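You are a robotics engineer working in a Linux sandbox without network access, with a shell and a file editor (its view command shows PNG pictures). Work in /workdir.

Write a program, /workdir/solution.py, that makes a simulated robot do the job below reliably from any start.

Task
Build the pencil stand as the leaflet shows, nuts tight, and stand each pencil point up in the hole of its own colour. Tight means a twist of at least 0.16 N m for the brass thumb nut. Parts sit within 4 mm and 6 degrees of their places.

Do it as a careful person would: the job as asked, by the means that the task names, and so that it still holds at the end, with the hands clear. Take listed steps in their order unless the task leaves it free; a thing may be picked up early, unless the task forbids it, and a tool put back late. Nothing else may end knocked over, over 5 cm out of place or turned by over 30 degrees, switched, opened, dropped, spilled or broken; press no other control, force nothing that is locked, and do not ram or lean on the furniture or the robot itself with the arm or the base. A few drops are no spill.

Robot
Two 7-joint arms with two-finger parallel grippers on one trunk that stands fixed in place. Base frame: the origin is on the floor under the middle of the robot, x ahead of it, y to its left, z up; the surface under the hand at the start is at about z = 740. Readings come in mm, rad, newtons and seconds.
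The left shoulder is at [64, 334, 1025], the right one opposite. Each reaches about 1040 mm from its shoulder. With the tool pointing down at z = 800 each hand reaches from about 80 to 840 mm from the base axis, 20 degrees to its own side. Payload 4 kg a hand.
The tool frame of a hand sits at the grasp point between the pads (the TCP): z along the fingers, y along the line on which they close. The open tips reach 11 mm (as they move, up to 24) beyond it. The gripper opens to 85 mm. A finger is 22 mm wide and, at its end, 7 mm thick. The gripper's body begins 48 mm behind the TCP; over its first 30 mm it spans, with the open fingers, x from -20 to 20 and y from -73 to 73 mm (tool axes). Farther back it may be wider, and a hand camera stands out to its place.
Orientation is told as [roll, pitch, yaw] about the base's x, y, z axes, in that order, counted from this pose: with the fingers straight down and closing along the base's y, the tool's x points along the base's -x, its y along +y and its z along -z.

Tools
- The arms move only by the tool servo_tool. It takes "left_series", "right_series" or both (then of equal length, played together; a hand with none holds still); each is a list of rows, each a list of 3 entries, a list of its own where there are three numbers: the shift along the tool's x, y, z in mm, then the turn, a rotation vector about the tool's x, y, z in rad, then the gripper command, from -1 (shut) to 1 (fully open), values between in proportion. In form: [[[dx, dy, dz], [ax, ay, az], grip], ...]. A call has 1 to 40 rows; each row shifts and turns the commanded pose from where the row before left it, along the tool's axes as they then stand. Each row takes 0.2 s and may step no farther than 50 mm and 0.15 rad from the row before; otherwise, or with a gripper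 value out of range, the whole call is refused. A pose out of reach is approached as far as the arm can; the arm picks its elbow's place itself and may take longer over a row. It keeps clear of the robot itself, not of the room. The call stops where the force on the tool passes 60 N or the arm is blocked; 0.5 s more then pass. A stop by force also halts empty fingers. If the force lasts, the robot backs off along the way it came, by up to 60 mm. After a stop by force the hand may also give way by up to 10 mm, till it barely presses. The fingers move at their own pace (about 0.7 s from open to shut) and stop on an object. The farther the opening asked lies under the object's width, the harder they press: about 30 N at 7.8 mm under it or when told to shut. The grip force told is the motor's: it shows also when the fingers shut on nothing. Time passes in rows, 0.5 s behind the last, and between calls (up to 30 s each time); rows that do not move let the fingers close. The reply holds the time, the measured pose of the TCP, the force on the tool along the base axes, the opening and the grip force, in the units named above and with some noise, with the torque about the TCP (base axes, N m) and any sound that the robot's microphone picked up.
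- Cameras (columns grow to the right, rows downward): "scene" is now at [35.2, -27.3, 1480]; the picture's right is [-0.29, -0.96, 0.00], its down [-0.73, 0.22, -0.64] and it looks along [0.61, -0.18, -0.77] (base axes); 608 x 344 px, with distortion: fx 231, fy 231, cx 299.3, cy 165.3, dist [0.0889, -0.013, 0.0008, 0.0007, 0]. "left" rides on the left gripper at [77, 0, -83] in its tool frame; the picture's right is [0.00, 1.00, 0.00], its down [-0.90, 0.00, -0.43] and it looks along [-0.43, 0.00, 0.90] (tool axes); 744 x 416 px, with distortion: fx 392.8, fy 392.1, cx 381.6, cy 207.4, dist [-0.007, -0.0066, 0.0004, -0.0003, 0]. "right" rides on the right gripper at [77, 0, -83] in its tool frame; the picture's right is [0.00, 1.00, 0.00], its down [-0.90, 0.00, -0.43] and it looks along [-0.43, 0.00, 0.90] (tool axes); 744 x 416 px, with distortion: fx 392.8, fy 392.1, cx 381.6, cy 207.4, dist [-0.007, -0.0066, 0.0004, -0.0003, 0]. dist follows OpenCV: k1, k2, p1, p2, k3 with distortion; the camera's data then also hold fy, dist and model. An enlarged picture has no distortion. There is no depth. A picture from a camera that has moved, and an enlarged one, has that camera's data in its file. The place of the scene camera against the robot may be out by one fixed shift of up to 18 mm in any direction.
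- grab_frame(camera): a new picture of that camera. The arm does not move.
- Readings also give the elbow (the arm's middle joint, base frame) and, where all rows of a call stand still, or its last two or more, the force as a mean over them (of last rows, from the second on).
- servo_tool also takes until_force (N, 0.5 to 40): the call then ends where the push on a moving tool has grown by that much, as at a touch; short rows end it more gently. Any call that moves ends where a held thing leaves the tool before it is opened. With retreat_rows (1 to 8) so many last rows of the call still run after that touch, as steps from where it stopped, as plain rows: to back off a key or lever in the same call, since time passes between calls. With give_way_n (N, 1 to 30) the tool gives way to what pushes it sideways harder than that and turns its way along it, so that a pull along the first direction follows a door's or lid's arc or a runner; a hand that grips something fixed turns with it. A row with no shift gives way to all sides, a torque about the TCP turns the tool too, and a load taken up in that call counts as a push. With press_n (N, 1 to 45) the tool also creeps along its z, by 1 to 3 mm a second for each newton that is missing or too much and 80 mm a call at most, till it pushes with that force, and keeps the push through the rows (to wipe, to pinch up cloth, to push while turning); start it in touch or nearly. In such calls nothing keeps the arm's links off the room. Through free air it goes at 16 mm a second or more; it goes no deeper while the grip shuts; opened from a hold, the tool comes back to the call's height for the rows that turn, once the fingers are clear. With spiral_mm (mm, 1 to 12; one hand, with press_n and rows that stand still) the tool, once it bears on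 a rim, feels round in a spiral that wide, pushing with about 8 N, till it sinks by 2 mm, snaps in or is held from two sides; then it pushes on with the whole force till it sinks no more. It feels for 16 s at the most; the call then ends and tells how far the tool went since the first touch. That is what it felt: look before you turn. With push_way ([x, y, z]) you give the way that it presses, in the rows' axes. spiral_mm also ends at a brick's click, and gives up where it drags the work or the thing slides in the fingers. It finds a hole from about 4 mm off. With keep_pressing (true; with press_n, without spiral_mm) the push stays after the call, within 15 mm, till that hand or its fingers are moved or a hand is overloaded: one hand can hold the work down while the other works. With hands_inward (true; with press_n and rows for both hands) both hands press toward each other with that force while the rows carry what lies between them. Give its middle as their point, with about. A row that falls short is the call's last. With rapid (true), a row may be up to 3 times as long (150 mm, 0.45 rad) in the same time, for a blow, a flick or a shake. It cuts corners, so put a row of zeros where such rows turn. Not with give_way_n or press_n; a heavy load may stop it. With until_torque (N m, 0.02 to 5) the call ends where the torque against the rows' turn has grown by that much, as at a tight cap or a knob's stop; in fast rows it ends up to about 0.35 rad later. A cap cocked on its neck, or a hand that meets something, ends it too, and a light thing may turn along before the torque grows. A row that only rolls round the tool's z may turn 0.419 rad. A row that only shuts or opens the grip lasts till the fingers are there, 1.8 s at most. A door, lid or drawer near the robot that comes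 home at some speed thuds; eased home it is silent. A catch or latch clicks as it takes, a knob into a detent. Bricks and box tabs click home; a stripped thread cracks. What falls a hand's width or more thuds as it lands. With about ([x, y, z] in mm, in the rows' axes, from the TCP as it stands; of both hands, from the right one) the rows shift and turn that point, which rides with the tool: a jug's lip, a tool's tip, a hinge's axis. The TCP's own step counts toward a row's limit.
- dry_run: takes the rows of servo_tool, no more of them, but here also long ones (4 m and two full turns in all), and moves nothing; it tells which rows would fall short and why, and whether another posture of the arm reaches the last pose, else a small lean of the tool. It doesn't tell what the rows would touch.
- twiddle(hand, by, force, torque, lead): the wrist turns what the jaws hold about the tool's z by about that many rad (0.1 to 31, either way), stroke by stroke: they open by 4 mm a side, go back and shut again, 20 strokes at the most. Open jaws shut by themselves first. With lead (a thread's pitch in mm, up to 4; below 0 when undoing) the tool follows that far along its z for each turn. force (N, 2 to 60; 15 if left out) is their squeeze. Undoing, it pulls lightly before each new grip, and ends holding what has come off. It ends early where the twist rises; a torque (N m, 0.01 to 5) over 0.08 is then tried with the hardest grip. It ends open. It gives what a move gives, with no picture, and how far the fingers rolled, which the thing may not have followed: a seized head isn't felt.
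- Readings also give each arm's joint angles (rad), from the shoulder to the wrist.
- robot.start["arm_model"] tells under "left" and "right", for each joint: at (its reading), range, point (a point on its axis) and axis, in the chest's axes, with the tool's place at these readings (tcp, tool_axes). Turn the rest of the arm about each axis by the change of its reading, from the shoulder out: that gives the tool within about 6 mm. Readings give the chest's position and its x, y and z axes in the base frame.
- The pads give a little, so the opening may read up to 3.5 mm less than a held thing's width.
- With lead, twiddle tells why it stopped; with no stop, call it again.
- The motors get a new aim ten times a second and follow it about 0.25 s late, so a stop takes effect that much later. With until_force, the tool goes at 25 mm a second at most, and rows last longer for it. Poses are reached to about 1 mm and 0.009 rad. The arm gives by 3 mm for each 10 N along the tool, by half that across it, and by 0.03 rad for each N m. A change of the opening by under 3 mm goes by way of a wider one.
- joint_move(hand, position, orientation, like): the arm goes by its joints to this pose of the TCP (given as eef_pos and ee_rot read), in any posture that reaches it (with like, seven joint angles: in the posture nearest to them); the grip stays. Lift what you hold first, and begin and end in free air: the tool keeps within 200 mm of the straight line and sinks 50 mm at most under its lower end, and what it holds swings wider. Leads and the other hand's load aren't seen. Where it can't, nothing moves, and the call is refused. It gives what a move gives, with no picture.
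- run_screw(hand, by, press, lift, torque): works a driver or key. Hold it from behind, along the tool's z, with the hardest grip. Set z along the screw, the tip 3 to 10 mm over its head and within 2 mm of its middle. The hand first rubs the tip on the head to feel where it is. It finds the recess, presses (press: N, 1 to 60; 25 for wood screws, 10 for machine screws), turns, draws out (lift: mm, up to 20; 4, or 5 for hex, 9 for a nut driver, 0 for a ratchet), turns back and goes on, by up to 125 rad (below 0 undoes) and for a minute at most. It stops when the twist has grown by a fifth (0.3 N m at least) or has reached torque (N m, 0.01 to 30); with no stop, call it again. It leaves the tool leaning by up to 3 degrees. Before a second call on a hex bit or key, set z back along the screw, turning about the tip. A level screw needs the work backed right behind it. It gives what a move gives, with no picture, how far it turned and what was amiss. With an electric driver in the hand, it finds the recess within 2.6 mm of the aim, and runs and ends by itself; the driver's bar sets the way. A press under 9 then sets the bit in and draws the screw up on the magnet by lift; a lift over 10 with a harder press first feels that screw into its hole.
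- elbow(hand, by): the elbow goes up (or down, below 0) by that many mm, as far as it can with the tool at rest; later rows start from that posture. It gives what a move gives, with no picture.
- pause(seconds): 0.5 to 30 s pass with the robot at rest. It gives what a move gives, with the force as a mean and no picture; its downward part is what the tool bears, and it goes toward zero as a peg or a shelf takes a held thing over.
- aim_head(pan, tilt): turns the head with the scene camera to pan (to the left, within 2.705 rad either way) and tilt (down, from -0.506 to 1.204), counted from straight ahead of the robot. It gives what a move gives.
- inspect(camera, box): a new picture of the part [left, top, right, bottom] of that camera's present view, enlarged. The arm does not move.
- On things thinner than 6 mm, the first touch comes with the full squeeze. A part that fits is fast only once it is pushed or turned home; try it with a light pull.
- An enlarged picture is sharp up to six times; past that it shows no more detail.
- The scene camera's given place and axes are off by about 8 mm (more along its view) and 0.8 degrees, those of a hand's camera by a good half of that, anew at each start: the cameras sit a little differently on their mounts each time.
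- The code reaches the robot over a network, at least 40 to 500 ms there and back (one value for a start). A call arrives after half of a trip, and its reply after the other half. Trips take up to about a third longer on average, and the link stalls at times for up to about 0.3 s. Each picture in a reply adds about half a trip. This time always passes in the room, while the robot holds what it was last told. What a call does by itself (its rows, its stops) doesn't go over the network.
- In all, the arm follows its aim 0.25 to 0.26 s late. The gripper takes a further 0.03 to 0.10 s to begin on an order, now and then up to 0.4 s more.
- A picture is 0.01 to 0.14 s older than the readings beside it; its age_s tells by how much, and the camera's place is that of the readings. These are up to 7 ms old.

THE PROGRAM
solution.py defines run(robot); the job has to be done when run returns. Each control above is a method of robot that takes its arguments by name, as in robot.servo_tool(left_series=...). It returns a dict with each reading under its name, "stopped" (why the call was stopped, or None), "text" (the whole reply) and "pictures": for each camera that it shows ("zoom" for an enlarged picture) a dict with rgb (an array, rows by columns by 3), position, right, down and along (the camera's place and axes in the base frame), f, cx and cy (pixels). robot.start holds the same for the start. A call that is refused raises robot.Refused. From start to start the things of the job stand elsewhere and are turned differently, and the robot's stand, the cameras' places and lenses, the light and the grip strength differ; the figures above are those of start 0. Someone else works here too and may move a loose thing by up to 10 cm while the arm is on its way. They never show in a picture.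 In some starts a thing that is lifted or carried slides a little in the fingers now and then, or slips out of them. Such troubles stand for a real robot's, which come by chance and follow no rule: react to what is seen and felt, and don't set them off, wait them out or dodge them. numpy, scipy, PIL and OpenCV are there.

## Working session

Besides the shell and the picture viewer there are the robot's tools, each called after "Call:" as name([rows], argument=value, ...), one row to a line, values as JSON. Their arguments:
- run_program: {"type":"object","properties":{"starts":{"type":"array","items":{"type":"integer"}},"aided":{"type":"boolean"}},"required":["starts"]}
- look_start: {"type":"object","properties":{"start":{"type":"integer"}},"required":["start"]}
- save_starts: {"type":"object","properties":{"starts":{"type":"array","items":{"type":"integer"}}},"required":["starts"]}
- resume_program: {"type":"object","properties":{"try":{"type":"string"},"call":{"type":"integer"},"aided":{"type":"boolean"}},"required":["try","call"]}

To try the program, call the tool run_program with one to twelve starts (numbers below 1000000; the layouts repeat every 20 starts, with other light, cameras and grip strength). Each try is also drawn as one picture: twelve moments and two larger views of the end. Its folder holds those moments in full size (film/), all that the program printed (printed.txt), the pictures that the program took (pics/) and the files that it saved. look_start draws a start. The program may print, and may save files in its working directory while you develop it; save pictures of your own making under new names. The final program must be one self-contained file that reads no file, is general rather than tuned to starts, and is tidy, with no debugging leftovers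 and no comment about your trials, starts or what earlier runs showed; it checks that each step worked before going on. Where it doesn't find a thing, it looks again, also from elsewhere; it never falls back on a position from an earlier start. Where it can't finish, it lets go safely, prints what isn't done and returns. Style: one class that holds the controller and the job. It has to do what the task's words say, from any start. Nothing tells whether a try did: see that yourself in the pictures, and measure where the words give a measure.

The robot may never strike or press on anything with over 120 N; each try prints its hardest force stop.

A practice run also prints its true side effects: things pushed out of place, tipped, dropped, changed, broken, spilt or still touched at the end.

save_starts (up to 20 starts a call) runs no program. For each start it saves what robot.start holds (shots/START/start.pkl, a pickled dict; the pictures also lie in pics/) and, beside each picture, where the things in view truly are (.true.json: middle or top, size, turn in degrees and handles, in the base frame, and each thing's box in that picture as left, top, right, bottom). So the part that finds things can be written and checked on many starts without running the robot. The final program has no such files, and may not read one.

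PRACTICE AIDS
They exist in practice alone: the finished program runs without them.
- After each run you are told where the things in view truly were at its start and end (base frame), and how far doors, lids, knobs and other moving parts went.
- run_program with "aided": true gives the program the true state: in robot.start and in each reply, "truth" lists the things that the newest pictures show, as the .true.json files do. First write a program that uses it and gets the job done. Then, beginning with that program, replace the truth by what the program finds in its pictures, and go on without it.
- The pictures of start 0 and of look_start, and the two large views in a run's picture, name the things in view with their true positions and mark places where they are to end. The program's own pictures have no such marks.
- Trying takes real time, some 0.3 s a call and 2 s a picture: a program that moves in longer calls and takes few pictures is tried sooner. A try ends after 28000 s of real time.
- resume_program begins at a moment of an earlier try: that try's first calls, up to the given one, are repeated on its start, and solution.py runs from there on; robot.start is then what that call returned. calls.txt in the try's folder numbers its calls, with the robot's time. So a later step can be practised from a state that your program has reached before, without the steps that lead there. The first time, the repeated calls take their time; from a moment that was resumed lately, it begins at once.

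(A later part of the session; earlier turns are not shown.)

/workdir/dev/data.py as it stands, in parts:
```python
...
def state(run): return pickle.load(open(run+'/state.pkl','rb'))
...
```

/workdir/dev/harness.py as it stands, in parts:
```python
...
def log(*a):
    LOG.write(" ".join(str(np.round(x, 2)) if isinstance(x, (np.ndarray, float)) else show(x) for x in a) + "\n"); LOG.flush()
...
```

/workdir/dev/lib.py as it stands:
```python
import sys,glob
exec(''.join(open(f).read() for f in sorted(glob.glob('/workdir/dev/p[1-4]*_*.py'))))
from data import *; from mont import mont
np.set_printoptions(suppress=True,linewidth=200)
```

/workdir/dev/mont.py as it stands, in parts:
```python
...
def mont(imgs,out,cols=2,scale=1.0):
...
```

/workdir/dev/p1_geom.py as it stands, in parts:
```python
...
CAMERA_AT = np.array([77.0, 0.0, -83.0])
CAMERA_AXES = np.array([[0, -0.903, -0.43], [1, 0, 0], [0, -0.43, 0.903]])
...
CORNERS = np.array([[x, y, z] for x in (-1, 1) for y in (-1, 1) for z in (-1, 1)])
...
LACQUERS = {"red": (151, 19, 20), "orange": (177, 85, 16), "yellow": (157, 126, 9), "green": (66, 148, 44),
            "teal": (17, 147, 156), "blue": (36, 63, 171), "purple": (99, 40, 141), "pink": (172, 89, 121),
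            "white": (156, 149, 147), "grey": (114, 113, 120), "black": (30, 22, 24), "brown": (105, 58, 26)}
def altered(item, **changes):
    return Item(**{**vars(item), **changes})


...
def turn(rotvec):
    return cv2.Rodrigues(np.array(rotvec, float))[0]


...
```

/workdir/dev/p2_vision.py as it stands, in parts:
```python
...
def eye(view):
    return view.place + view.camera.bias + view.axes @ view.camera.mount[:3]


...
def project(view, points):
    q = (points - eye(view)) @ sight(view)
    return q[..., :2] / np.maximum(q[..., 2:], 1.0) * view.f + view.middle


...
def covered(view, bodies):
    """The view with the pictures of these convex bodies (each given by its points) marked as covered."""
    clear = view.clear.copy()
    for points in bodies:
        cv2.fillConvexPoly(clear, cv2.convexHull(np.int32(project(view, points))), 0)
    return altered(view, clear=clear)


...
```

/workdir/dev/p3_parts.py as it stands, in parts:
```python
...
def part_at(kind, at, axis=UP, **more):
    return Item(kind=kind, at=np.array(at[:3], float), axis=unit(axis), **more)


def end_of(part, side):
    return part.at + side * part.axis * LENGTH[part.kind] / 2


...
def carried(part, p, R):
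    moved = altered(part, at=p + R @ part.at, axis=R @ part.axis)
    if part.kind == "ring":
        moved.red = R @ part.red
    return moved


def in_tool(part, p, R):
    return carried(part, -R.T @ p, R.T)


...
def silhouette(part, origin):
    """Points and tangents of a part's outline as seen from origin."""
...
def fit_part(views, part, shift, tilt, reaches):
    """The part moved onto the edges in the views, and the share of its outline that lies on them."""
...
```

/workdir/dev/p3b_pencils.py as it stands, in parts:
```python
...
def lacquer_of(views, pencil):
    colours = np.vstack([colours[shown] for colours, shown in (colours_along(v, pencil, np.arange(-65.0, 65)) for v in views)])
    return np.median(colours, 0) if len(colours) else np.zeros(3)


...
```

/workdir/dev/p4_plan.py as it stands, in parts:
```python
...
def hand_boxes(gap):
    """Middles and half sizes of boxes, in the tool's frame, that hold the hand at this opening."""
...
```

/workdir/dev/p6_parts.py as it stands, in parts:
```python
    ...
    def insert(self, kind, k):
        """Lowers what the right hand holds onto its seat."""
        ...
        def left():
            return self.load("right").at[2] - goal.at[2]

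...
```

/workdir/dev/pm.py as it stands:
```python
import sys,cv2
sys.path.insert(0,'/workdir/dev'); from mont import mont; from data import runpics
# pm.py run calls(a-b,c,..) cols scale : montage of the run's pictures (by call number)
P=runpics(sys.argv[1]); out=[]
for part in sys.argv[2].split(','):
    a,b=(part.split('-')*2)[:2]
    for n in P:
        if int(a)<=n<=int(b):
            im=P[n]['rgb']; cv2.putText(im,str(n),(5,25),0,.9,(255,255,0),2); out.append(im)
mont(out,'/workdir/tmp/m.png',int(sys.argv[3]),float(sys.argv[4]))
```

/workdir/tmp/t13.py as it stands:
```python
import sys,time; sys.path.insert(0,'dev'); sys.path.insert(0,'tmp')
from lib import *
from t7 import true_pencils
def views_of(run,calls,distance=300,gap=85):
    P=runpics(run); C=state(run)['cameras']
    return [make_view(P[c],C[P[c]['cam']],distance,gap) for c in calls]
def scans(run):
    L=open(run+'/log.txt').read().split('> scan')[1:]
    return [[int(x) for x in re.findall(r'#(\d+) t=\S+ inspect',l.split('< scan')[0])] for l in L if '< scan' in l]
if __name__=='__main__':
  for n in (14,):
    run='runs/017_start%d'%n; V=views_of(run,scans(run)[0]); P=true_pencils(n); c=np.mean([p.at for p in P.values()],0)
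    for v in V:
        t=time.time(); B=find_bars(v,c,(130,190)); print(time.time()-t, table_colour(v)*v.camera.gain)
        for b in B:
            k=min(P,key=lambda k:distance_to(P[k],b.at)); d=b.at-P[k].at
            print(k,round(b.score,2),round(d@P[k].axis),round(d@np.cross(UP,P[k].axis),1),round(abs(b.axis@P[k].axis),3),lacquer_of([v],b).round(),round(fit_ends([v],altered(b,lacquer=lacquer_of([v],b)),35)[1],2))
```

```bash
cd /workdir; grep -v "miss" runs/017_start12/log.txt | cut -c1-260 | sed -n 20,130p
```

```text
  #19 t=0.0 inspect {'camera': 'left', 'box': [199, 64, 561, 266]} {'2.05 times; it has an f, cx and cy of its own': ''}
  #20 t=49.2 servo_tool {'left_series': 13} left p=[558.4, -66.9, 897.1] F=[-1.0, 0.3, -0.9] T=[0.01, 0.0, 0.02] w=85.1 ff=0.0 j=[-0.3, 1.5, -1.6, 1.5, 1.1, 0.8, 0.5] 
  #21 t=0.0 inspect {'camera': 'left', 'box': [174, 51, 585, 281]} {'1.80 times; it has an f, cx and cy of its own': ''}
  #22 t=54.4 servo_tool {'left_series': 17} left p=[399.7, 519.3, 1030.2] F=[-0.9, -0.6, 1.5] T=[0.03, 0.0, 0.03] w=85.1 ff=0.0 j=[-1.6, 0.9, -1.9, 1.8, 0.8, 1.4, 0.0] 
< calibrate [view, view, view, view]
[<ring [588.  160.5 764. ] [0. 0. 1.] 0>, <cup [ 696.6 -133.2  783.6] [-0.017  0.016  1.   ] 0.34>, <spacer [442.7 115.3 765.7] [ 0.006 -0.001  1.   ] 0.82>, <spacer [522.  -91.3 766.2] [-0.011 -0.02   1.   ] 0.45>, <spacer [441.4 -36.  771.4] [ 0.001 -0.064  
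TRAY [ 592. -444.  756.] [ 593.8 -492.5  760. ]
> scan [[ 592. -444.  756.], 300] 
  #23 t=61.6 servo_tool {'right_series': 8} right p=[518.2, -510.1, 930.7] F=[0.6, -0.7, -0.1] T=[0.02, -0.05, 0.0] w=85.1 ff=0.1 j=[-1.0, 0.5, -0.3, 1.9, -0.7, 0.7, 1.1] 
  #24 t=0.0 inspect {'camera': 'right', 'box': [38, 0, 720, 381]} {'1.07 times; it has an f, cx and cy of its own': ''}
  #25 t=64.3 servo_tool {'right_series': 6} right p=[530.9, -407.4, 944.7] F=[-0.1, 0.1, -1.3] T=[0.03, 0.01, -0.02] w=85.1 ff=0.1 j=[0.2, 0.3, 0.4, 2.0, 0.1, 0.4, 0.0] 
  #26 t=0.0 inspect {'camera': 'right', 'box': [40, 0, 720, 380]} {'1.08 times; it has an f, cx and cy of its own': ''}
< scan [view, view]
> bring_left [] 
  #27 t=71.7 joint_move {'hand': 'left', 'position': [381.52990503872275, -330.74949306070926, 1000.0], 'orientation': [-3.3306690738754696e-16, 1.3707963267948968, 1.8325957145940457], 'like': [1.1, 0.7, 0, 1.6, 0, -1.0, 0]} left p=[381.6, -330.9, 999.9] F=[0
  #28 t=73.9 servo_tool {'left_series': 7} left p=[381.7, -332.8, 849.5] F=[-0.6, -0.6, -0.2] T=[0.0, -0.02, 0.01] w=29.9 ff=0.0 j=[0.8, 1.3, -0.2, 1.8, 0.4, -1.4, 0.2] 
> pencil_grip [<redpencil [ 593.  -520.   760.2] [1.    0.017 0.   ] 0>] 
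< pencil_grip [[ 615.   -519.62  781.83], R(z=[ 0.  0. -1.],x=[1.   0.02 0.  ]), 15]
> pick [<redpencil [ 593.  -520.   760.2] [1.    0.017 0.   ] 0>, [ 615.   -519.62  781.83], R(z=[ 0.  0. -1.],x=[1.   0.02 0.  ]), 15, <redpencil [ 593.  -520.   760.2] [1.    0.017 0.   ] 0>] 
  #29 t=76.7 servo_tool {'right_series': 8} right p=[615.5, -518.6, 816.6] F=[1.0, -0.9, 0.4] T=[0.02, 0.01, 0.02] w=14.7 ff=0.0 j=[-0.2, 0.9, 0.2, 1.3, -0.2, 1.0, 0.5] 
  #30 t=0.0 inspect {'camera': 'right', 'box': [0, 0, 744, 416]} {'0.98 times; it has an f, cx and cy of its own': ''}
SEEN <redpencil [ 593.  -518.7  760.2] [ 1.     0.017 -0.   ] 0> 0.69 [-0.02  1.28 -0.  ]
  #31 t=77.7 servo_tool {'right_series': 1} right p=[614.8, -518.9, 806.9] F=[-0.4, -0.6, 0.4] T=[-0.01, 0.02, -0.02] w=14.7 ff=0.0 j=[-0.2, 0.9, 0.2, 1.3, -0.2, 1.0, 0.5] 
  #32 t=79.6 servo_tool {'right_series': 6, 'until_force': 6} right p=[614.7, -519.1, 780.8] F=[-0.5, 0.3, -1.1] T=[-0.01, 0.01, -0.01] w=14.7 ff=0.1 j=[-0.2, 0.9, 0.2, 1.3, -0.2, 0.9, 0.5] 
  #33 t=80.7 servo_tool {'right_series': 1} right p=[614.7, -519.2, 780.8] F=[0.1, 0.4, 0.1] T=[0.01, -0.05, 0.01] w=7.6 ff=31.2 j=[-0.2, 0.9, 0.2, 1.3, -0.2, 0.9, 0.5] 
  #34 t=81.5 servo_tool {'right_series': 1} right p=[614.2, -518.8, 806.4] F=[0.8, 0.5, 1.3] T=[-0.03, 0.03, -0.01] w=7.6 ff=31.1 j=[-0.2, 0.9, 0.2, 1.3, -0.2, 1.0, 0.5] 
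HELD <redpencil [-21.6   0.   20.7] [ 1.     0.    -0.003] 0>
> turn_upright [] 
  #35 t=84.8 servo_tool {'right_series': 7, 'left_series': 7} left p=[381.7, -331.5, 850.4] F=[-1.4, 0.5, 0.2] T=[0.01, -0.02, 0.02] w=29.9 ff=0.1 j=[0.5, 1.5, -0.8, 1.8, 0.6, -1.1, -0.9] right p=[455.3, -425.6, 870.7] F=[-0.2, -0.7, 0.0] T=[0.02, 0.0, 0.02] w
  #36 t=85.9 servo_tool {'left_series': 2} left p=[399.4, -394.6, 850.1] F=[-0.1, 0.4, 0.3] T=[-0.01, 0.02, 0.0] w=29.9 ff=0.1 j=[0.6, 1.5, -0.8, 1.5, 0.5, -1.0, -1.0] 
> hand_over [right, left, [ 406.9  -422.87  850.04], 134.35] 
  #37 t=87.9 servo_tool {'left_series': 7, 'until_force': 4} left p=[406.6, -424.8, 850.5] F=[0.0, 0.0, -0.3] T=[0.01, 0.0, 0.01] w=29.9 ff=0.1 j=[0.6, 1.5, -0.8, 1.4, 0.5, -0.9, -1.0] 
  #38 t=89.6 servo_tool {'left_series': 1} left p=[406.6, -424.8, 850.0] F=[0.3, -0.1, 0.5] T=[-0.05, 0.03, -0.02] w=7.5 ff=30.9 j=[0.6, 1.5, -0.8, 1.4, 0.5, -0.9, -1.0] 
HANDED <redpencil [25.   0.4 14.8] [1.    0.001 0.003] 0>
> release [right, 134.35, 30.00] 
  #39 t=91.6 servo_tool {'right_series': 1} right p=[454.6, -425.4, 870.9] F=[-0.2, 0.0, 0.9] T=[0.01, 0.03, -0.03] w=29.8 ff=0.1 j=[-0.2, 0.5, 0.1, 1.9, -0.1, 0.8, 0.6] 
  #40 t=93.1 servo_tool {'right_series': 4} right p=[454.7, -425.9, 1005.6] F=[0.2, -0.8, -0.6] T=[0.02, 0.01, 0.02] w=29.8 ff=0.0 j=[-0.1, 0.3, 0.1, 1.7, -0.0, 1.2, 0.5] 
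< release <redpencil [ 434.4 -431.2  850.3] [0.966 0.258 0.001] 0>
  #41 t=95.0 servo_tool {'left_series': 5} left p=[406.4, -424.0, 850.8] F=[-0.3, -0.2, 0.5] T=[-0.04, 0.0, -0.01] w=7.5 ff=30.7 j=[0.9, 1.3, -0.2, 1.4, 0.4, -1.1, 0.1] 
  #42 t=96.1 servo_tool {'right_series': 1} right p=[409.3, -436.9, 997.9] F=[-0.4, 0.2, 0.2] T=[-0.01, -0.04, 0.01] w=29.8 ff=0.0 j=[-0.2, 0.2, 0.1, 1.8, -0.0, 1.1, 0.6] 
> hand_over [left, right, [ 410.16 -436.78  948.02], 95] 
  #43 t=98.7 servo_tool {'right_series': 10, 'until_force': 4} right p=[409.6, -437.1, 947.5] F=[0.6, -0.2, 0.7] T=[0.02, 0.01, -0.01] w=29.8 ff=0.1 j=[-0.2, 0.2, 0.1, 1.9, -0.0, 1.0, 0.6] 
  #44 t=100.0 servo_tool {'right_series': 1} right p=[409.6, -437.1, 947.6] F=[0.2, -0.4, -0.7] T=[-0.07, -0.06, 0.03] w=7.4 ff=31.4 j=[-0.2, 0.2, 0.1, 1.9, -0.0, 1.0, 0.6] 
HANDED <redpencil [ 1.1  0.2 72.3] [ 0.006  0.001 -1.   ] 0>
> release [left, 95, 30.00] 
  #45 t=101.0 servo_tool {'left_series': 1} left p=[407.0, -424.1, 850.3] F=[0.4, 0.1, 0.8] T=[0.01, 0.01, 0.01] w=30.2 ff=0.1 j=[0.9, 1.3, -0.2, 1.4, 0.4, -1.1, 0.1] 
  #46 t=102.3 servo_tool {'left_series': 3} left p=[381.7, -332.8, 850.7] F=[-0.2, -0.4, 0.1] T=[0.0, 0.0, 0.02] w=30.2 ff=0.1 j=[0.8, 1.3, -0.2, 1.8, 0.4, -1.4, 0.1] 
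< release <redpencil [ 410.7 -437.1  875.3] [0.006 0.001 1.   ] 0>
  #47 t=0.0 inspect {'camera': 'right', 'box': [116, 98, 646, 395]} {'1.39 times; it has an f, cx and cy of its own': ''}
  #48 t=0.0 inspect {'camera': 'left', 'box': [70, 1, 688, 347]} {'1.19 times; it has an f, cx and cy of its own': ''}
  #49 t=104.0 servo_tool {'right_series': 3} right p=[409.2, -436.7, 1018.4] F=[0.3, 0.7, 0.3] T=[0.0, -0.01, -0.01] w=7.4 ff=30.7 j=[-0.2, 0.2, 0.1, 1.8, -0.0, 1.2, 0.6] 
> carry_round [0] 
  #50 t=108.2 servo_tool {'right_series': 18} right p=[528.0, -145.4, 994.6] F=[-0.6, 0.3, 0.2] T=[-0.04, -0.02, 0.0] w=7.4 ff=30.4 j=[0.3, 0.5, -0.1, 1.4, 0.0, 1.3, 0.1] 
< carry_round R(z=[ 0.01  0.   -1.  ],x=[0.89 0.46 0.01])
  #51 t=0.0 inspect {'camera': 'right', 'box': [242, 7, 667, 245]} {'1.73 times; it has an f, cx and cy of its own': ''}
> sink [0, R(z=[ 0.01  0.   -1.  ],x=[0.89 0.46 0.01])] 
  #52 t=109.3 servo_tool {'right_series': 1} right p=[529.2, -146.4, 990.1] F=[0.0, 0.5, 0.5] T=[0.0, 0.04, 0.0] w=7.4 ff=31.2 j=[0.3, 0.5, -0.1, 1.4, 0.0, 1.3, 0.1] 
ABOVE [-0.29  0.23  6.17]
  #53 t=114.9 servo_tool {'right_series': 23, 'until_force': 4} right p=[529.9, -146.5, 916.0] F=[0.6, 0.1, 0.1] T=[-0.02, 0.0, 0.01] w=7.4 ff=30.4 j=[0.3, 0.6, -0.1, 1.5, 0.1, 1.0, 0.1] {'stopped': "stopped in row 19 (right hand): the force on the tool change
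SUNK [  1.91  -0.35 -67.91]
  #54 t=116.5 servo_tool {'right_series': 4} right p=[528.8, -145.6, 996.7] F=[-0.6, 0.8, -0.7] T=[0.01, 0.0, -0.01] w=7.4 ff=31.0 j=[0.3, 0.5, -0.1, 1.4, 0.0, 1.3, 0.1] 
  #55 t=119.3 servo_tool {'right_series': 10} right p=[441.0, -496.8, 1041.0] F=[-0.2, -0.4, -0.5] T=[0.02, -0.01, 0.0] w=7.4 ff=30.8 j=[-0.3, 0.3, 0.1, 1.6, -0.0, 1.3, 0.7] 
> release [right, 60] 
  #56 t=120.4 servo_tool {'right_series': 1} right p=[441.0, -496.8, 1041.0] F=[0.3, -0.5, -0.6] T=[0.01, -0.04, 0.02] w=15.8 ff=0.1 j=[-0.3, 0.3, 0.1, 1.6, -0.0, 1.3, 0.7] {'heard': 'thud'}
  #57 t=121.5 servo_tool {'right_series': 2} right p=[442.0, -497.2, 1100.7] F=[-0.6, 0.3, -1.1] T=[0.04, 0.02, 0.02] w=15.8 ff=0.1 j=[-0.3, 0.2, 0.1, 1.4, -0.0, 1.5, 0.7] 
< release <redpencil [ 441.5 -496.9  968.7] [0.014 0.007 1.   ] 0>
> pencil_grip [<yellowpencil [ 599.  -595.   760.2] [-1.    -0.017  0.   ] 0>] 
< pencil_grip [[ 577.   -595.38  781.83], R(z=[ 0.  0. -1.],x=[ 1.    0.02 -0.  ]), 15]
> pick [<yellowpencil [ 599.  -595.   760.2] [-1.    -0.017  0.   ] 0>, [ 577.   -595.38  781.83], R(z=[ 0.  0. -1.],x=[ 1.    0.02 -0.  ]), 15, <yellowpencil [ 599.  -595.   760.2] [-1.    -0.017  0.   ] 0>] 
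  #58 t=124.7 servo_tool {'right_series': 11} right p=[576.1, -595.7, 815.6] F=[-0.2, -0.7, -0.4] T=[0.02, 0.03, -0.03] w=15.8 ff=0.1 j=[-0.4, 0.9, 0.2, 1.3, -0.2, 1.0, 0.6] 
  #59 t=0.0 inspect {'camera': 'right', 'box': [0, 0, 744, 416]} {'0.98 times; it has an f, cx and cy of its own': ''}
SEEN <yellowpencil [ 599.  -594.7  760.2] [-1.    -0.017 -0.   ] 0> 0.91 [-0.01  0.31 -0.  ]
  #60 t=125.8 servo_tool {'right_series': 1} right p=[577.3, -594.6, 807.2] F=[0.6, -0.3, -0.4] T=[-0.01, 0.07, 0.04] w=15.8 ff=0.0 j=[-0.4, 0.9, 0.2, 1.3, -0.2, 1.0, 0.6] 
  #61 t=127.7 servo_tool {'right_series': 6, 'until_force': 6} right p=[577.4, -594.4, 782.1] F=[0.5, 0.7, 0.0] T=[-0.02, 0.01, 0.0] w=15.8 ff=0.1 j=[-0.4, 0.9, 0.2, 1.3, -0.2, 0.9, 0.6] 
  #62 t=129.1 servo_tool {'right_series': 1} right p=[577.3, -594.4, 781.9] F=[-0.7, -0.3, 0.1] T=[0.03, 0.02, -0.04] w=8.0 ff=31.0 j=[-0.4, 0.9, 0.2, 1.3, -0.2, 0.9, 0.6] 
  #63 t=129.9 servo_tool {'right_series': 1} right p=[576.7, -593.8, 808.1] F=[0.5, -0.3, 0.1] T=[0.02, 0.0, 0.0] w=7.8 ff=31.0 j=[-0.4, 0.9, 0.2, 1.3, -0.2, 1.0, 0.6] 
HELD <yellowpencil [21.7  0.  21.7] [-1.     0.002  0.001] 0>
> turn_upright [] 
  #64 t=132.9 servo_tool {'right_series': 9, 'left_series': 9} left p=[381.4, -332.1, 849.4] F=[0.9, -0.9, -0.1] T=[-0.02, 0.0, 0.01] w=30.2 ff=0.0 j=[1.2, 1.3, 0.3, 1.8, 0.2, -1.5, 1.2] right p=[366.5, -449.9, 873.0] F=[0.7, -0.3, 0.7] T=[0.03, 0.03, 0.0] w=7
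  #65 t=134.2 servo_tool {'left_series': 2} left p=[398.7, -394.7, 850.0] F=[0.2, 0.0, -0.1] T=[0.01, -0.01, -0.01] w=30.2 ff=0.0 j=[1.2, 1.3, 0.3, 1.6, 0.2, -1.3, 1.2] 
> hand_over [right, left, [ 406.97 -423.31  851.18], 134.29] 
  #66 t=136.2 servo_tool {'left_series': 7, 'until_force': 4} left p=[407.8, -423.9, 851.3] F=[0.6, -0.4, -0.4] T=[-0.03, 0.0, 0.01] w=30.2 ff=0.1 j=[1.2, 1.3, 0.3, 1.5, 0.2, -1.2, 1.2] 
  #67 t=137.5 servo_tool {'left_series': 1} left p=[407.8, -423.8, 850.9] F=[-0.3, -0.5, 0.8] T=[0.04, -0.06, -0.01] w=7.5 ff=31.1 j=[1.2, 1.3, 0.3, 1.5, 0.2, -1.2, 1.2] 
HANDED <yellowpencil [24.9 -0.3 15.8] [1.    0.001 0.009] 0>
> release [right, 134.29, 30.00] 
  #68 t=138.7 servo_tool {'right_series': 1} right p=[366.6, -449.8, 873.0] F=[0.1, -0.1, -0.1] T=[0.01, -0.01, 0.0] w=29.3 ff=0.1 j=[-0.3, 0.3, 0.1, 2.1, -0.0, 0.7, 0.7] 
  #69 t=140.3 servo_tool {'right_series': 4} right p=[366.7, -449.0, 1007.1] F=[-0.3, 0.4, -0.5] T=[-0.01, 0.0, -0.01] w=29.3 ff=0.1 j=[-0.3, 0.1, 0.1, 1.9, -0.0, 1.2, 0.7] 
< release <yellowpencil [ 387.5 -444.1  851.2] [-0.964 -0.264  0.001] 0>
  #70 t=142.2 servo_tool {'left_series': 5} left p=[407.5, -424.3, 850.9] F=[-1.2, 0.1, 0.1] T=[0.0, 0.0, -0.02] w=7.5 ff=31.0 j=[0.9, 1.3, -0.3, 1.4, 0.4, -1.1, 0.1] 
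  #71 t=143.1 servo_tool {'right_series': 1} right p=[412.5, -439.0, 997.2] F=[0.8, 0.6, -0.5] T=[0.0, 0.04, -0.02] w=29.3 ff=0.1 j=[-0.2, 0.2, 0.1, 1.8, -0.0, 1.1, 0.6] 
> hand_over [left, right, [ 411.7  -438.85  947.95], 95] 
  #72 t=145.8 servo_tool {'right_series': 10, 'until_force': 4} right p=[410.9, -438.7, 946.8] F=[-0.2, 0.0, 0.4] T=[0.0, 0.0, 0.01] w=29.3 ff=0.0 j=[-0.2, 0.3, 0.1, 1.9, -0.0, 1.0, 0.6] 
  #73 t=147.0 servo_tool {'right_series': 1} right p=[410.9, -438.8, 947.0] F=[0.3, -0.3, -0.5] T=[0.04, -0.01, -0.04] w=7.1 ff=30.4 j=[-0.2, 0.3, 0.1, 1.9, -0.0, 1.0, 0.6] 
HANDED <yellowpencil [ 0.8 -0.2 70.9] [-0.006  0.012 -1.   ] 0>
> release [left, 95, 30.00] 
  #74 t=148.1 servo_tool {'left_series': 1} left p=[407.5, -424.3, 851.2] F=[0.6, -0.1, -1.5] T=[-0.02, 0.01, -0.01] w=30.2 ff=0.2 j=[0.9, 1.3, -0.3, 1.4, 0.4, -1.1, 0.1] 
  #75 t=149.3 servo_tool {'left_series': 3} left p=[382.8, -331.7, 851.6] F=[-0.2, -0.6, -1.0] T=[0.01, 0.01, 0.0] w=30.2 ff=0.0 j=[0.8, 1.3, -0.2, 1.8, 0.4, -1.4, 0.2] 
< release <yellowpencil [ 411.4 -438.3  876.1] [ 0.    -0.014  1.   ] 0>
  #76 t=0.0 inspect {'camera': 'right', 'box': [114, 100, 648, 399]} {'1.38 times; it has an f, cx and cy of its own': ''}
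  #77 t=0.0 inspect {'camera': 'left', 'box': [78, 1, 689, 342]} {'1.20 times; it has an f, cx and cy of its own': ''}
  #78 t=151.1 servo_tool {'right_series': 3} right p=[410.5, -438.6, 1017.7] F=[0.1, -0.3, -0.3] T=[-0.02, 0.05, 0.02] w=7.1 ff=30.6 j=[-0.2, 0.2, 0.1, 1.8, -0.0, 1.2, 0.6] 
> carry_round [2] 
  #79 t=156.3 servo_tool {'right_series': 22} right p=[587.5, -148.1, 993.5] F=[1.2, -0.7, 0.2] T=[0.0, 0.02, -0.02] w=7.1 ff=31.2 j=[0.4, 0.6, 0.2, 1.1, -0.1, 1.4, -0.8] 
< carry_round R(z=[-0.  0. -1.],x=[ 0.84 -0.54 -0.01])
  #80 t=0.0 inspect {'camera': 'right', 'box': [239, 10, 664, 247]} {'1.74 times; it has an f, cx and cy of its own': ''}
> sink [2, R(z=[-0.  0. -1.],x=[ 0.84 -0.54 -0.01])] 
  #81 t=157.6 servo_tool {'right_series': 1} right p=[586.3, -148.1, 988.1] F=[0.6, -0.1, -0.2] T=[-0.02, 0.02, 0.01] w=7.1 ff=31.1 j=[0.4, 0.6, 0.2, 1.2, -0.1, 1.4, -0.8] 
  #82 t=158.4 servo_tool {'right_series': 1} right p=[587.0, -148.2, 988.4] F=[-0.5, -0.5, -0.3] T=[0.0, -0.01, -0.04] w=7.1 ff=31.1 j=[0.4, 0.6, 0.2, 1.1, -0.1, 1.4, -0.8] 
ABOVE [0.42 0.56 5.8 ]
  #83 t=164.1 servo_tool {'right_series': 23, 'until_force': 4} right p=[586.4, -147.8, 914.1] F=[-0.2, -0.9, 0.0] T=[-0.01, -0.01, 0.03] w=7.1 ff=30.5 j=[0.4, 0.7, 0.2, 1.3, -0.1, 1.2, -0.8] {'stopped': "stopped in row 20 (right hand): the force on the tool c
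SUNK [  0.18   0.35 -68.5 ]
```

```bash
cd /workdir; python3 dev/pm.py runs/017_start12 24,26,30,47,48,51,59,76,122,124 3 0.7; cat dev/data.py
```

```text
import pickle,glob,json,re,numpy as np
def survey(n):
    d=[g for g in glob.glob('/workdir/runs/0*_start%d/shots.pkl'%n) if g.split('/')[-2][:3] in('009','010','011')][0]
    return pickle.load(open(d,'rb'))
def truths():
    T={}
    for l in open('/workdir/tmp/truths.txt'):
        if l.startswith('=='): n=int(l.split()[2]); T[n]=[]
        else:
            m=re.match(r'\s+([a-z ]+) (\[.*?\]) (\[.*?\]) (\S+) (\S+)',l)
            if m: T[n].append((m[1],np.array(eval(m[2])),float(m[4]),m[5]))
    return T
def start(n): return pickle.load(open('/workdir/shots/%d/start.pkl'%n,'rb'))
import cv2
def runpics(run):
    """call number -> picture dict (with cam)"""
    L=[(int(m[1]),m[2]) for m in re.finditer(r"#(\d+) t=\S+ inspect \{'camera': '(\w+)'",open(run+'/log.txt').read())]
    fs=sorted(glob.glob(run+'/pics/*_zoom.json'),key=lambda f:int(f.split('/')[-1].split('_')[0]))
    fs=fs[len(fs)-len(L):] if len(fs)>len(L) else fs
    class Lazy(dict):
        def __missing__(s,k):
            if k=='rgb': return cv2.imread(s['file'])[...,::-1].copy()
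            raise KeyError(k)
    return {n:Lazy(json.load(open(f)),cam=c,file=f[:-4]+'png') for (n,c),f in zip(L,fs)}
def state(run): return pickle.load(open(run+'/state.pkl','rb'))
def oldviews(n,tag,make_view,distance=300):
    C=pickle.load(open('/workdir/tmp/calib.pkl','rb'))[n][0]
    for c in C.values(): c.bias=np.zeros(3)
    return [make_view(s,C[s['cam']],distance) for s in survey(n) if s['tag']==tag]
```

View /workdir/tmp/m.png

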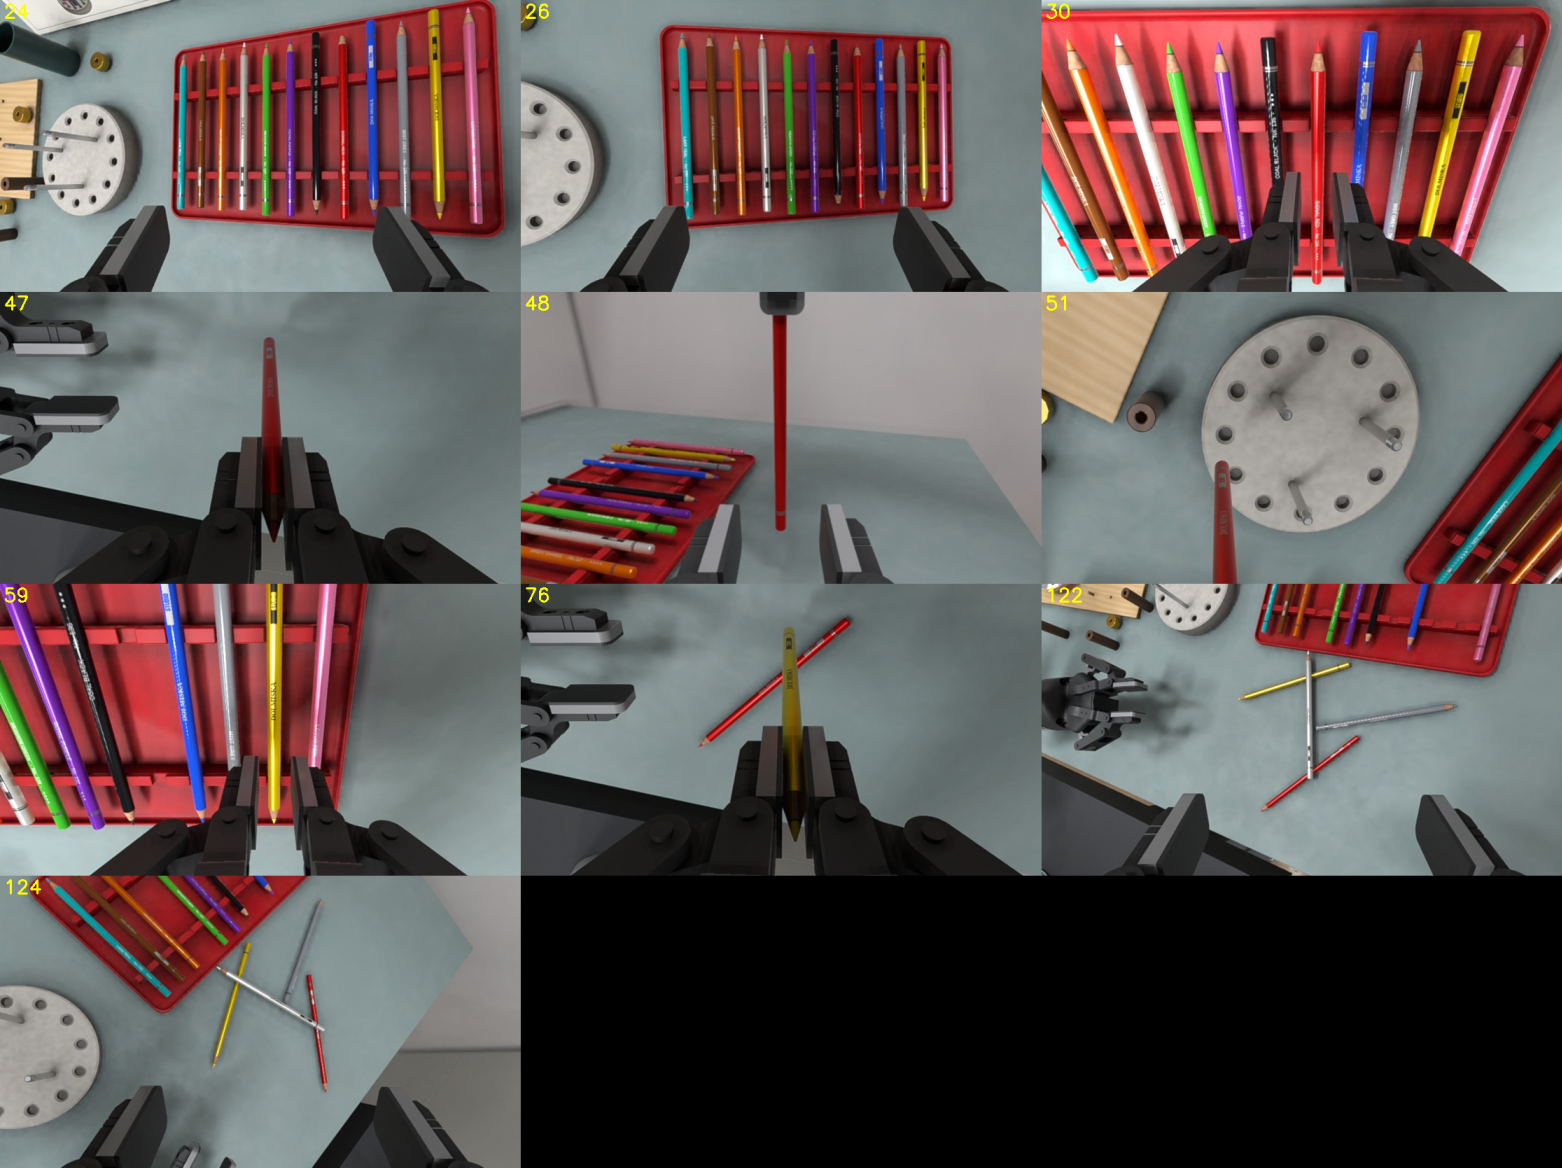

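View /workdir/runs/016_start0/film.png

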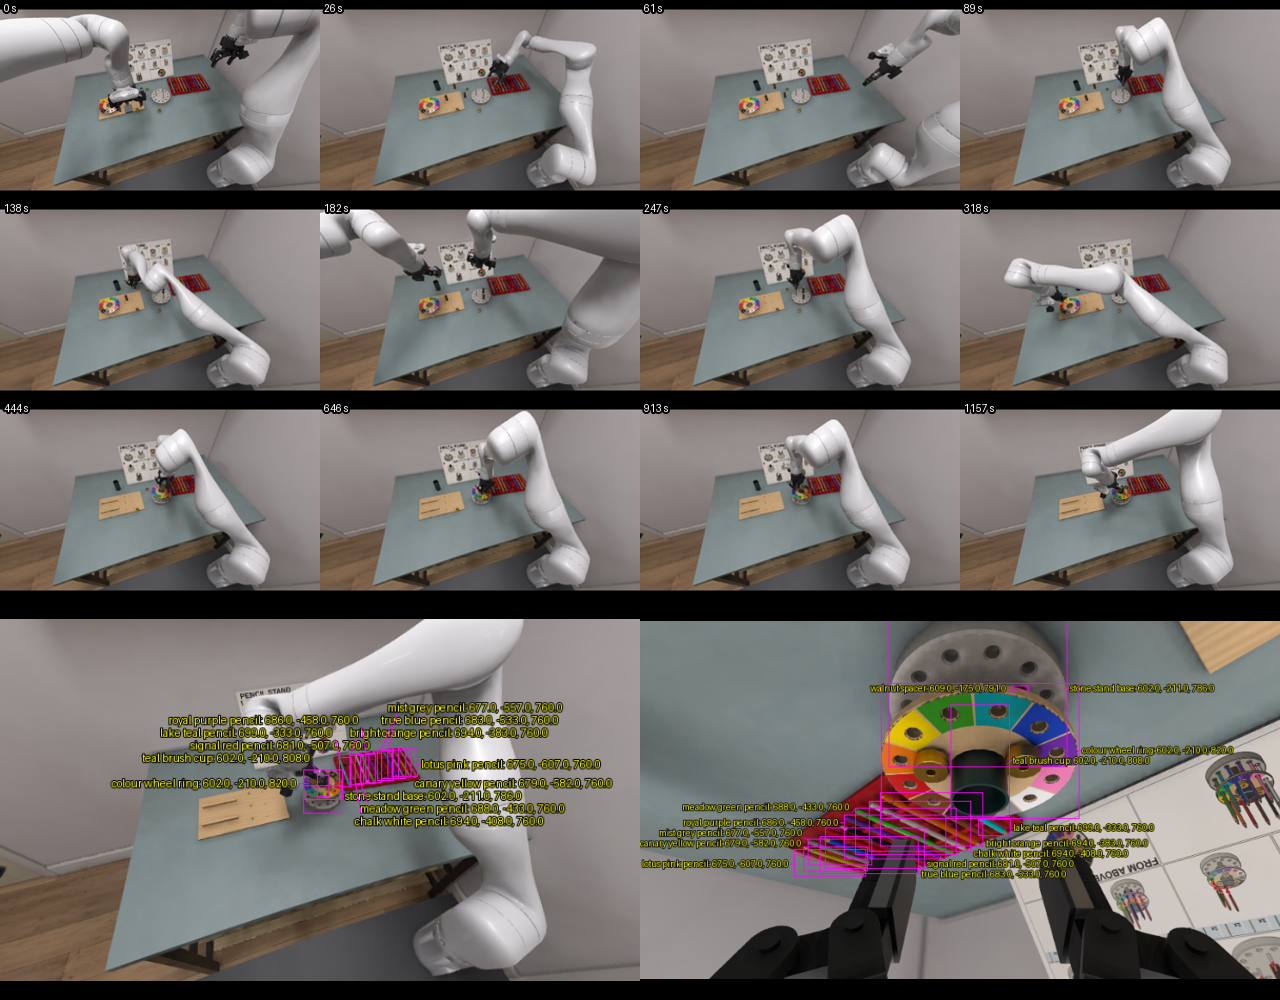

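```bash
cd /workdir; for r in runs/01[3-7]_*; do echo "== $r"; grep -n -E "^! |left the tool|thud" $r/log.txt | cut -c1-60,200-420 | head -12; done; grep -c "" runs/016_start0/log.txt
```

```text
== runs/013_start0
66:! examine a hand was stopped on its way: right hand out o
70:! examine a hand was stopped on its way: right hand out o
74:! examine a hand was stopped on its way: right hand out o
== runs/014_start0
== runs/014_start15
61:! examine the spacer is not where it was
== runs/014_start4
== runs/015_start0
220:  #129 t=299.6 servo_tool {'right_series': 7} right p=[6n row 7 (right hand): the held thing left the tool; the commanded pose is now the measured one', 'heard': 'thud', 'stopped in row 7 (right hand)': 'the held thing left the tool; the commanded pose is now the measured one'
221:! insert a hand was stopped on its way: stopped in row 7
222:! fit a hand was stopped on its way: stopped in row 7 (r
== runs/015_start12
77:! examine the spacer is not where it was
78:! fit the spacer is not where it was
== runs/016_start0
166:! examine the spacer does not show clearly
167:! fit the spacer does not show clearly
194:! examine the spacer does not show clearly
195:! fit the spacer does not show clearly
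296:  #111 t=286.8 servo_tool {'right_series': 11} right p=[ow 8 (right hand): the held thing left the tool; the commanded pose is now the measured one', 'stopped in row 8 (right hand)': 'the held thing left the tool; the commanded pose is now the measured one'}
298:! insert the ring slipped out of the right hand
299:! fit the ring slipped out of the right hand
457:! pick the nut has moved
458:! fit the nut has moved
== runs/016_start12
== runs/017_start0
127:  #57 t=141.1 servo_tool {'right_series': 1} right p=[43
207:  #88 t=200.0 servo_tool {'right_series': 1} right p=[44
243:! hand_over the pencil slipped out of the right hand
244:! turn_upright the pencil slipped out of the right hand
== runs/017_start12
125:  #56 t=120.4 servo_tool {'right_series': 1} right p=[44
203:  #86 t=169.4 servo_tool {'right_series': 1} right p=[44
305:! scan a hand was stopped on its way: right hand out of 
== runs/017_start14
125:  #56 t=128.8 servo_tool {'right_series': 1} right p=[40
207:  #88 t=180.8 servo_tool {'right_series': 1} right p=[40
267:  #111 t=215.2 servo_tool {'right_series': 1} right p=[3
295:  #122 t=231.7 servo_tool {'right_series': 1} right p=[3
303:  #125 t=237.2 servo_tool {'right_series': 9} right p=[3
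313:! scan a hand was stopped on its way: right hand out of 
== runs/017_start15
125:  #56 t=123.5 servo_tool {'right_series': 1} right p=[43
205:  #87 t=178.7 servo_tool {'right_series': 1} right p=[44
227:! pick the fingers did not close on the pencil
678
```

```bash
cd /workdir; cat tmp/t18.py; for r in runs/017_*; do echo "== $r"; grep -E "HANDED|SUNK|ABOVE|HELD|^! " $r/log.txt | cut -c1-120; done
```

```text
import sys; sys.path.insert(0,'tmp')
from t13 import *
rng=np.random.default_rng(0)
for s in (0,12,14,15):
    run='runs/017_start%d'%s; txt=open(run+'/log.txt').read()
    for m in re.finditer(r"HANDED <(\w+)pencil \[([^]]*)\] \[([^]]*)\] \S+\n> release \[left.*?#(\d+) t=\S+ inspect",txt,re.S):
        if len(m[0])>2500: continue
        v=views_of(run,[int(m[4])],200,7.5)[0]; R=v.axes@CAMERA_AXES.T; p=v.place-R@CAMERA_AT
        held=part_at('pencil',np.array(m[2].split(),float)*[1,0,1],np.array(m[3].split(),float)*[1,0,1],lacquer=np.array(LACQUERS[m[1]],float))
        v.clear[:]=1
        out=[]
        for d,w in (([0,0,0],0),([2,0,5],.03),([-2,0,-5],-.03)):
            h=altered(held,at=held.at+d,axis=turn([0,w,0])@held.axis); q=carried(h,p,R); q.lacquer=lacquer_of([v],altered(q,at=q.at-20*q.axis))
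            f,share=fit_part([v],q,(1.5,1.5,3),.02,(5,3,1.5,.8)); f=in_tool(f,p,R); out.append('%s %s %.2f'%((end_of(f,-1)-end_of(held,-1)).round(1),(end_of(f,1)-end_of(held,1)).round(1),share))
        print(s,m[1],end_of(held,-1).round(1),*out,sep=' | ')
== runs/017_start0
HELD <redpencil [-21.8   0.   21.4] [ 1.    -0.003 -0.   ] 0>
HANDED <redpencil [23.2  1.  14.9] [ 1.     0.    -0.008] 0>
HANDED <redpencil [-1.  -0.1 71.5] [ 0.001 -0.003 -1.   ] 0>
ABOVE [-0.77  0.45  6.35]
SUNK [ -1.05   2.88 -59.15]
HELD <yellowpencil [22.   0.  19.8] [-1.     0.002 -0.002] 0>
HANDED <yellowpencil [23.9 -0.9 15.5] [ 1.    -0.002  0.007] 0>
HANDED <yellowpencil [ 2.  -1.2 70.7] [ 0.001 -0.002 -1.   ] 0>
ABOVE [-0.63 -0.99  5.84]
SUNK [ -0.25  -1.43 -68.76]
HELD <greypencil [-20.5   0.   22.4] [ 1.    -0.001  0.   ] 0>
! hand_over the pencil slipped out of the right hand
! turn_upright the pencil slipped out of the right hand
== runs/017_start12
HELD <redpencil [-21.6   0.   20.7] [ 1.     0.    -0.003] 0>
HANDED <redpencil [25.   0.4 14.8] [1.    0.001 0.003] 0>
HANDED <redpencil [ 1.1  0.2 72.3] [ 0.006  0.001 -1.   ] 0>
ABOVE [-0.29  0.23  6.17]
SUNK [  1.91  -0.35 -67.91]
HELD <yellowpencil [21.7  0.  21.7] [-1.     0.002  0.001] 0>
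HANDED <yellowpencil [24.9 -0.3 15.8] [1.    0.001 0.009] 0>
HANDED <yellowpencil [ 0.8 -0.2 70.9] [-0.006  0.012 -1.   ] 0>
ABOVE [0.42 0.56 5.8 ]
SUNK [  0.18   0.35 -68.5 ]
HELD <greypencil [-22.2   0.   22.2] [ 1.  0. -0.] 0>
HANDED <greypencil [24.2 -0.  16. ] [ 1.    -0.002  0.004] 0>
HANDED <greypencil [ 1.3 -0.4 72.9] [ 0.002  0.003 -1.   ] 0>
HELD <whitepencil [-21.4   0.   19.9] [ 1.    -0.004 -0.   ] 0>
! scan a hand was stopped on its way: right hand out of reach, approached as far as the arm can
== runs/017_start14
HELD <redpencil [-22.8   0.   22.5] [1.    0.005 0.   ] 0>
HANDED <redpencil [23.9  0.6 15.5] [1.    0.008 0.003] 0>
HANDED <redpencil [ 0.5 -0.3 72.7] [-0.002 -0.002 -1.   ] 0>
ABOVE [ 0.27 -0.63  5.46]
SUNK [  0.27   0.78 -69.74]
HELD <yellowpencil [22.6  0.  21.4] [-1.    -0.001  0.004] 0>
HANDED <yellowpencil [23.3 -0.5 16. ] [1.    0.002 0.   ] 0>
HANDED <yellowpencil [ 0.2  0.4 71.8] [ 0.002  0.002 -1.   ] 0>
ABOVE [-0.41  0.52  5.97]
SUNK [ -0.81   1.02 -67.53]
HELD <greypencil [-21.4   0.   21. ] [1.    0.002 0.002] 0>
HANDED <greypencil [24.4  0.8 15.5] [ 1.    -0.002  0.01 ] 0>
HANDED <greypencil [-0.  -0.7 73. ] [ 0.     0.001 -1.   ] 0>
HELD <whitepencil [-21.9   0.   20.9] [ 1.    -0.006 -0.002] 0>
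! scan a hand was stopped on its way: right hand out of reach, approached as far as the arm can
== runs/017_start15
HELD <redpencil [-21.4   0.   20.8] [ 1.    -0.002 -0.   ] 0>
HANDED <redpencil [24.2  1.1 14.7] [ 1.    -0.002 -0.007] 0>
HANDED <redpencil [-1.1  0.4 73.4] [ 0.007 -0.006 -1.   ] 0>
ABOVE [0.73 0.69 6.32]
SUNK [  1.47   2.71 -59.48]
HELD <yellowpencil [21.1  0.  21. ] [-1.     0.002  0.003] 0>
HANDED <yellowpencil [26.1 -0.9 13.9] [1.    0.001 0.001] 0>
HANDED <yellowpencil [-0.1  0.5 70.6] [ 0.004  0.001 -1.   ] 0>
ABOVE [-0.03 -0.94  7.04]
SUNK [  0.74   0.86 -69.05]
! pick the fingers did not close on the pencil
```

```bash
cd /workdir; cat > tmp/t19.py <<'E'
import sys; sys.path.insert(0,'tmp')
from t13 import *
ims=[]
for s in (0,12,14,15):
    run='runs/017_start%d'%s; txt=open(run+'/log.txt').read()
    for m in re.finditer(r"HANDED <(\w+)pencil \[([^]]*)\] \[([^]]*)\] \S+\n> release \[left.*?#(\d+) t=\S+ inspect",txt,re.S):
        if len(m[0])>2500: continue
        v=views_of(run,[int(m[4])],200,7.5)[0]; R=v.axes@CAMERA_AXES.T; p=v.place-R@CAMERA_AT+v.camera.bias
        l=views_of(run,[int(m[4])+1],200,30)[0]
        l=covered(l,[p+(mid+(half+1.5)*CORNERS)@R.T for mid,half in zip(*hand_boxes(7.6))][:4])
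        held=part_at('pencil',np.array(m[2].split(),float)*[1,0,1],np.array(m[3].split(),float)*[1,0,1],lacquer=np.array(LACQUERS[m[1]],float))
        out=[]
        for d,w in (([0,0,0],0),([2,0,5],.03),([-2,0,-5],-.03)):
            h=altered(held,at=held.at+d,axis=turn([0,w,0])@held.axis); q=carried(h,p,R); q.lacquer=lacquer_of([l],q)
            f,share=fit_part([l],q,(3,3,6),.03,(8,4,2,1)); g=in_tool(f,p,R); out.append('%s %s %.2f'%((end_of(g,-1)-end_of(held,-1)).round(1),(end_of(g,1)-end_of(held,1)).round(1),share))
        print(s,m[1],end_of(held,-1).round(1),*out,sep=' | ')
        im=l.image.clip(0,255).astype(np.uint8).copy()
        for u in project(l,silhouette(carried(held,p,R),eye(l))[0]): cv2.circle(im,tuple(np.int32(u)),1,(0,255,0),-1)
        im[l.clear==0]//=2
        ims.append(im)
    print(state(run)['cameras'])
mont(ims,'/workdir/tmp/m.png',3,.75)
E
python3 tmp/t19.py
```

```text
0 | red | [ -1.1   0.  159. ] | [ 0.1 12.5  9.2] [0.  8.3 9.2] 1.00 | [ 0.1 13.4  9.8] [0.  8.4 9.9] 1.00 | [ 0.1 11.5  8.4] [0.1 8.1 8.4] 1.00
0 | yellow | [  1.9   0.  158.2] | [ 0.5 13.4 10.1] [ 0.2  8.7 10.1] 1.00 | [ 0.5 14.5 10.9] [ 0.2  8.8 11. ] 1.00 | [ 0.5 12.3  9.3] [0.3 8.3 9.3] 1.00
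{'left': namespace(mount=array([-1.80141771, -3.66235497, -7.65879852,  0.87973353, -3.35124971,  6.3043646 ]), bias=array([-0.28056757,  1.21127471,  0.00008422]), gain=array([1.0266504, 1.0214882, 1.0271659], dtype=float32)), 'right': namespace(mount=array([-3.37663863,  1.09048219, -2.39851295, -2.8262968 , -2.05430608, -3.71972926]), bias=array([0., 0., 0.]), gain=array([1.1160945, 1.0981629, 1.0879389], dtype=float32))}
12 | red | [  0.6   0.  159.8] | [-0.1 13.9 10.1] [-0.9 10.1 10.1] 1.00 | [-0.1 15.  10.9] [-0.9 10.3 10.9] 1.00 | [-0.1 12.7  9.3] [-0.9  9.9  9.3] 1.00
12 | yellow | [  1.3  -0.  158.4] | [ 0.1 14.1  9.3] [-0.7  9.1  9.4] 1.00 | [ 0.1 15.3 10.3] [-0.6  9.6 10.3] 1.00 | [ 0.1 12.9  8.5] [-0.6  8.9  8.5] 1.00
12 | grey | [  1.1  -0.  160.4] | [0.2 1.9 6.4] [-0.9  1.8  6.3] 0.71 | [ 0.3  2.2 10.9] [-1.   2.7 10.9] 0.63 | [0.1 1.9 1.7] [-0.9  2.6  1.7] 0.66
{'left': namespace(mount=array([ 2.3678715 ,  0.99093986,  2.47317944,  5.22615059, -0.2470792 ,  4.38717919]), bias=array([-0.21881069,  1.32072206,  0.00003911]), gain=array([0.9028539 , 0.91236335, 0.92231363], dtype=float32)), 'right': namespace(mount=array([ -1.45741884,   2.79558888,  -3.17477713,   0.73024859, -14.58625043,  -2.49101135]), bias=array([0., 0., 0.]), gain=array([0.89589494, 0.89060825, 0.90518206], dtype=float32))}
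14 | red | [  0.7   0.  160.2] | [-0.9 13.8  7.7] [-0.9  8.5  7.8] 1.00 | [-0.9 15.4  8.9] [-0.9  9.8  9. ] 1.00 | [-1.  12.6  6.8] [-0.8  8.1  6.9] 1.00
14 | yellow | [  0.    0.  159.3] | [-0.3 13.2  9.2] [-0.8  8.2  9.2] 1.00 | [-0.2 14.8 10.4] [-0.9  9.5 10.4] 1.00 | [-0.4 11.9  8.2] [-0.7  8.   8.2] 1.00
14 | grey | [ -0.   -0.  160.5] | [-0.8  7.3  4.4] [-0.9  3.8  4.4] 0.97 | [-0.7  3.  15.5] [-0.9  5.3 15.5] 0.74 | [-0.8  6.9  4.1] [-0.9  3.8  4.1] 0.97
{'left': namespace(mount=array([ 0.16500702,  0.74924581, -7.27724757, -5.92583059, -1.12944389,  2.72585227]), bias=array([ 1.07091893, -0.46496105, -0.00016267]), gain=array([0.8103143 , 0.8592273 , 0.91028243], dtype=float32)), 'right': namespace(mount=array([-0.94889349,  1.50085664,  2.22426415, -4.75430613,  6.12074591,  7.93997715]), bias=array([0., 0., 0.]), gain=array([0.87053585, 0.86271024, 0.88113624], dtype=float32))}
15 | red | [ -1.7   0.  160.9] | [ 0.3 12.5  8.2] [-0.1  7.8  8.3] 1.00 | [ 0.4 13.4  8.8] [-0.1  7.9  8.9] 1.00 | [ 0.3 11.6  7.5] [-0.1  7.2  7.6] 1.00
15 | yellow | [ -0.4   0.  158.1] | [ 0.1 13.1  8.7] [-0.4  8.1  8.7] 1.00 | [ 0.1 14.   9.3] [-0.4  8.1  9.3] 1.00 | [ 0.1 12.3  8.1] [-0.4  7.9  8.1] 1.00
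{'left': namespace(mount=array([-1.00385513, -0.43352806, -4.60275406, -9.42025045, -1.39053235,  3.51843276]), bias=array([-0.03742193,  1.09189256,  0.00001105]), gain=array([0.9978315, 1.0088868, 1.0272187], dtype=float32)), 'right': namespace(mount=array([-0.78105904, -0.32294355,  0.75695724,  2.67526668, 10.639995  ,  0.33500942]), bias=array([0., 0., 0.]), gain=array([0.8306784 , 0.90317243, 0.95243424], dtype=float32))}
```

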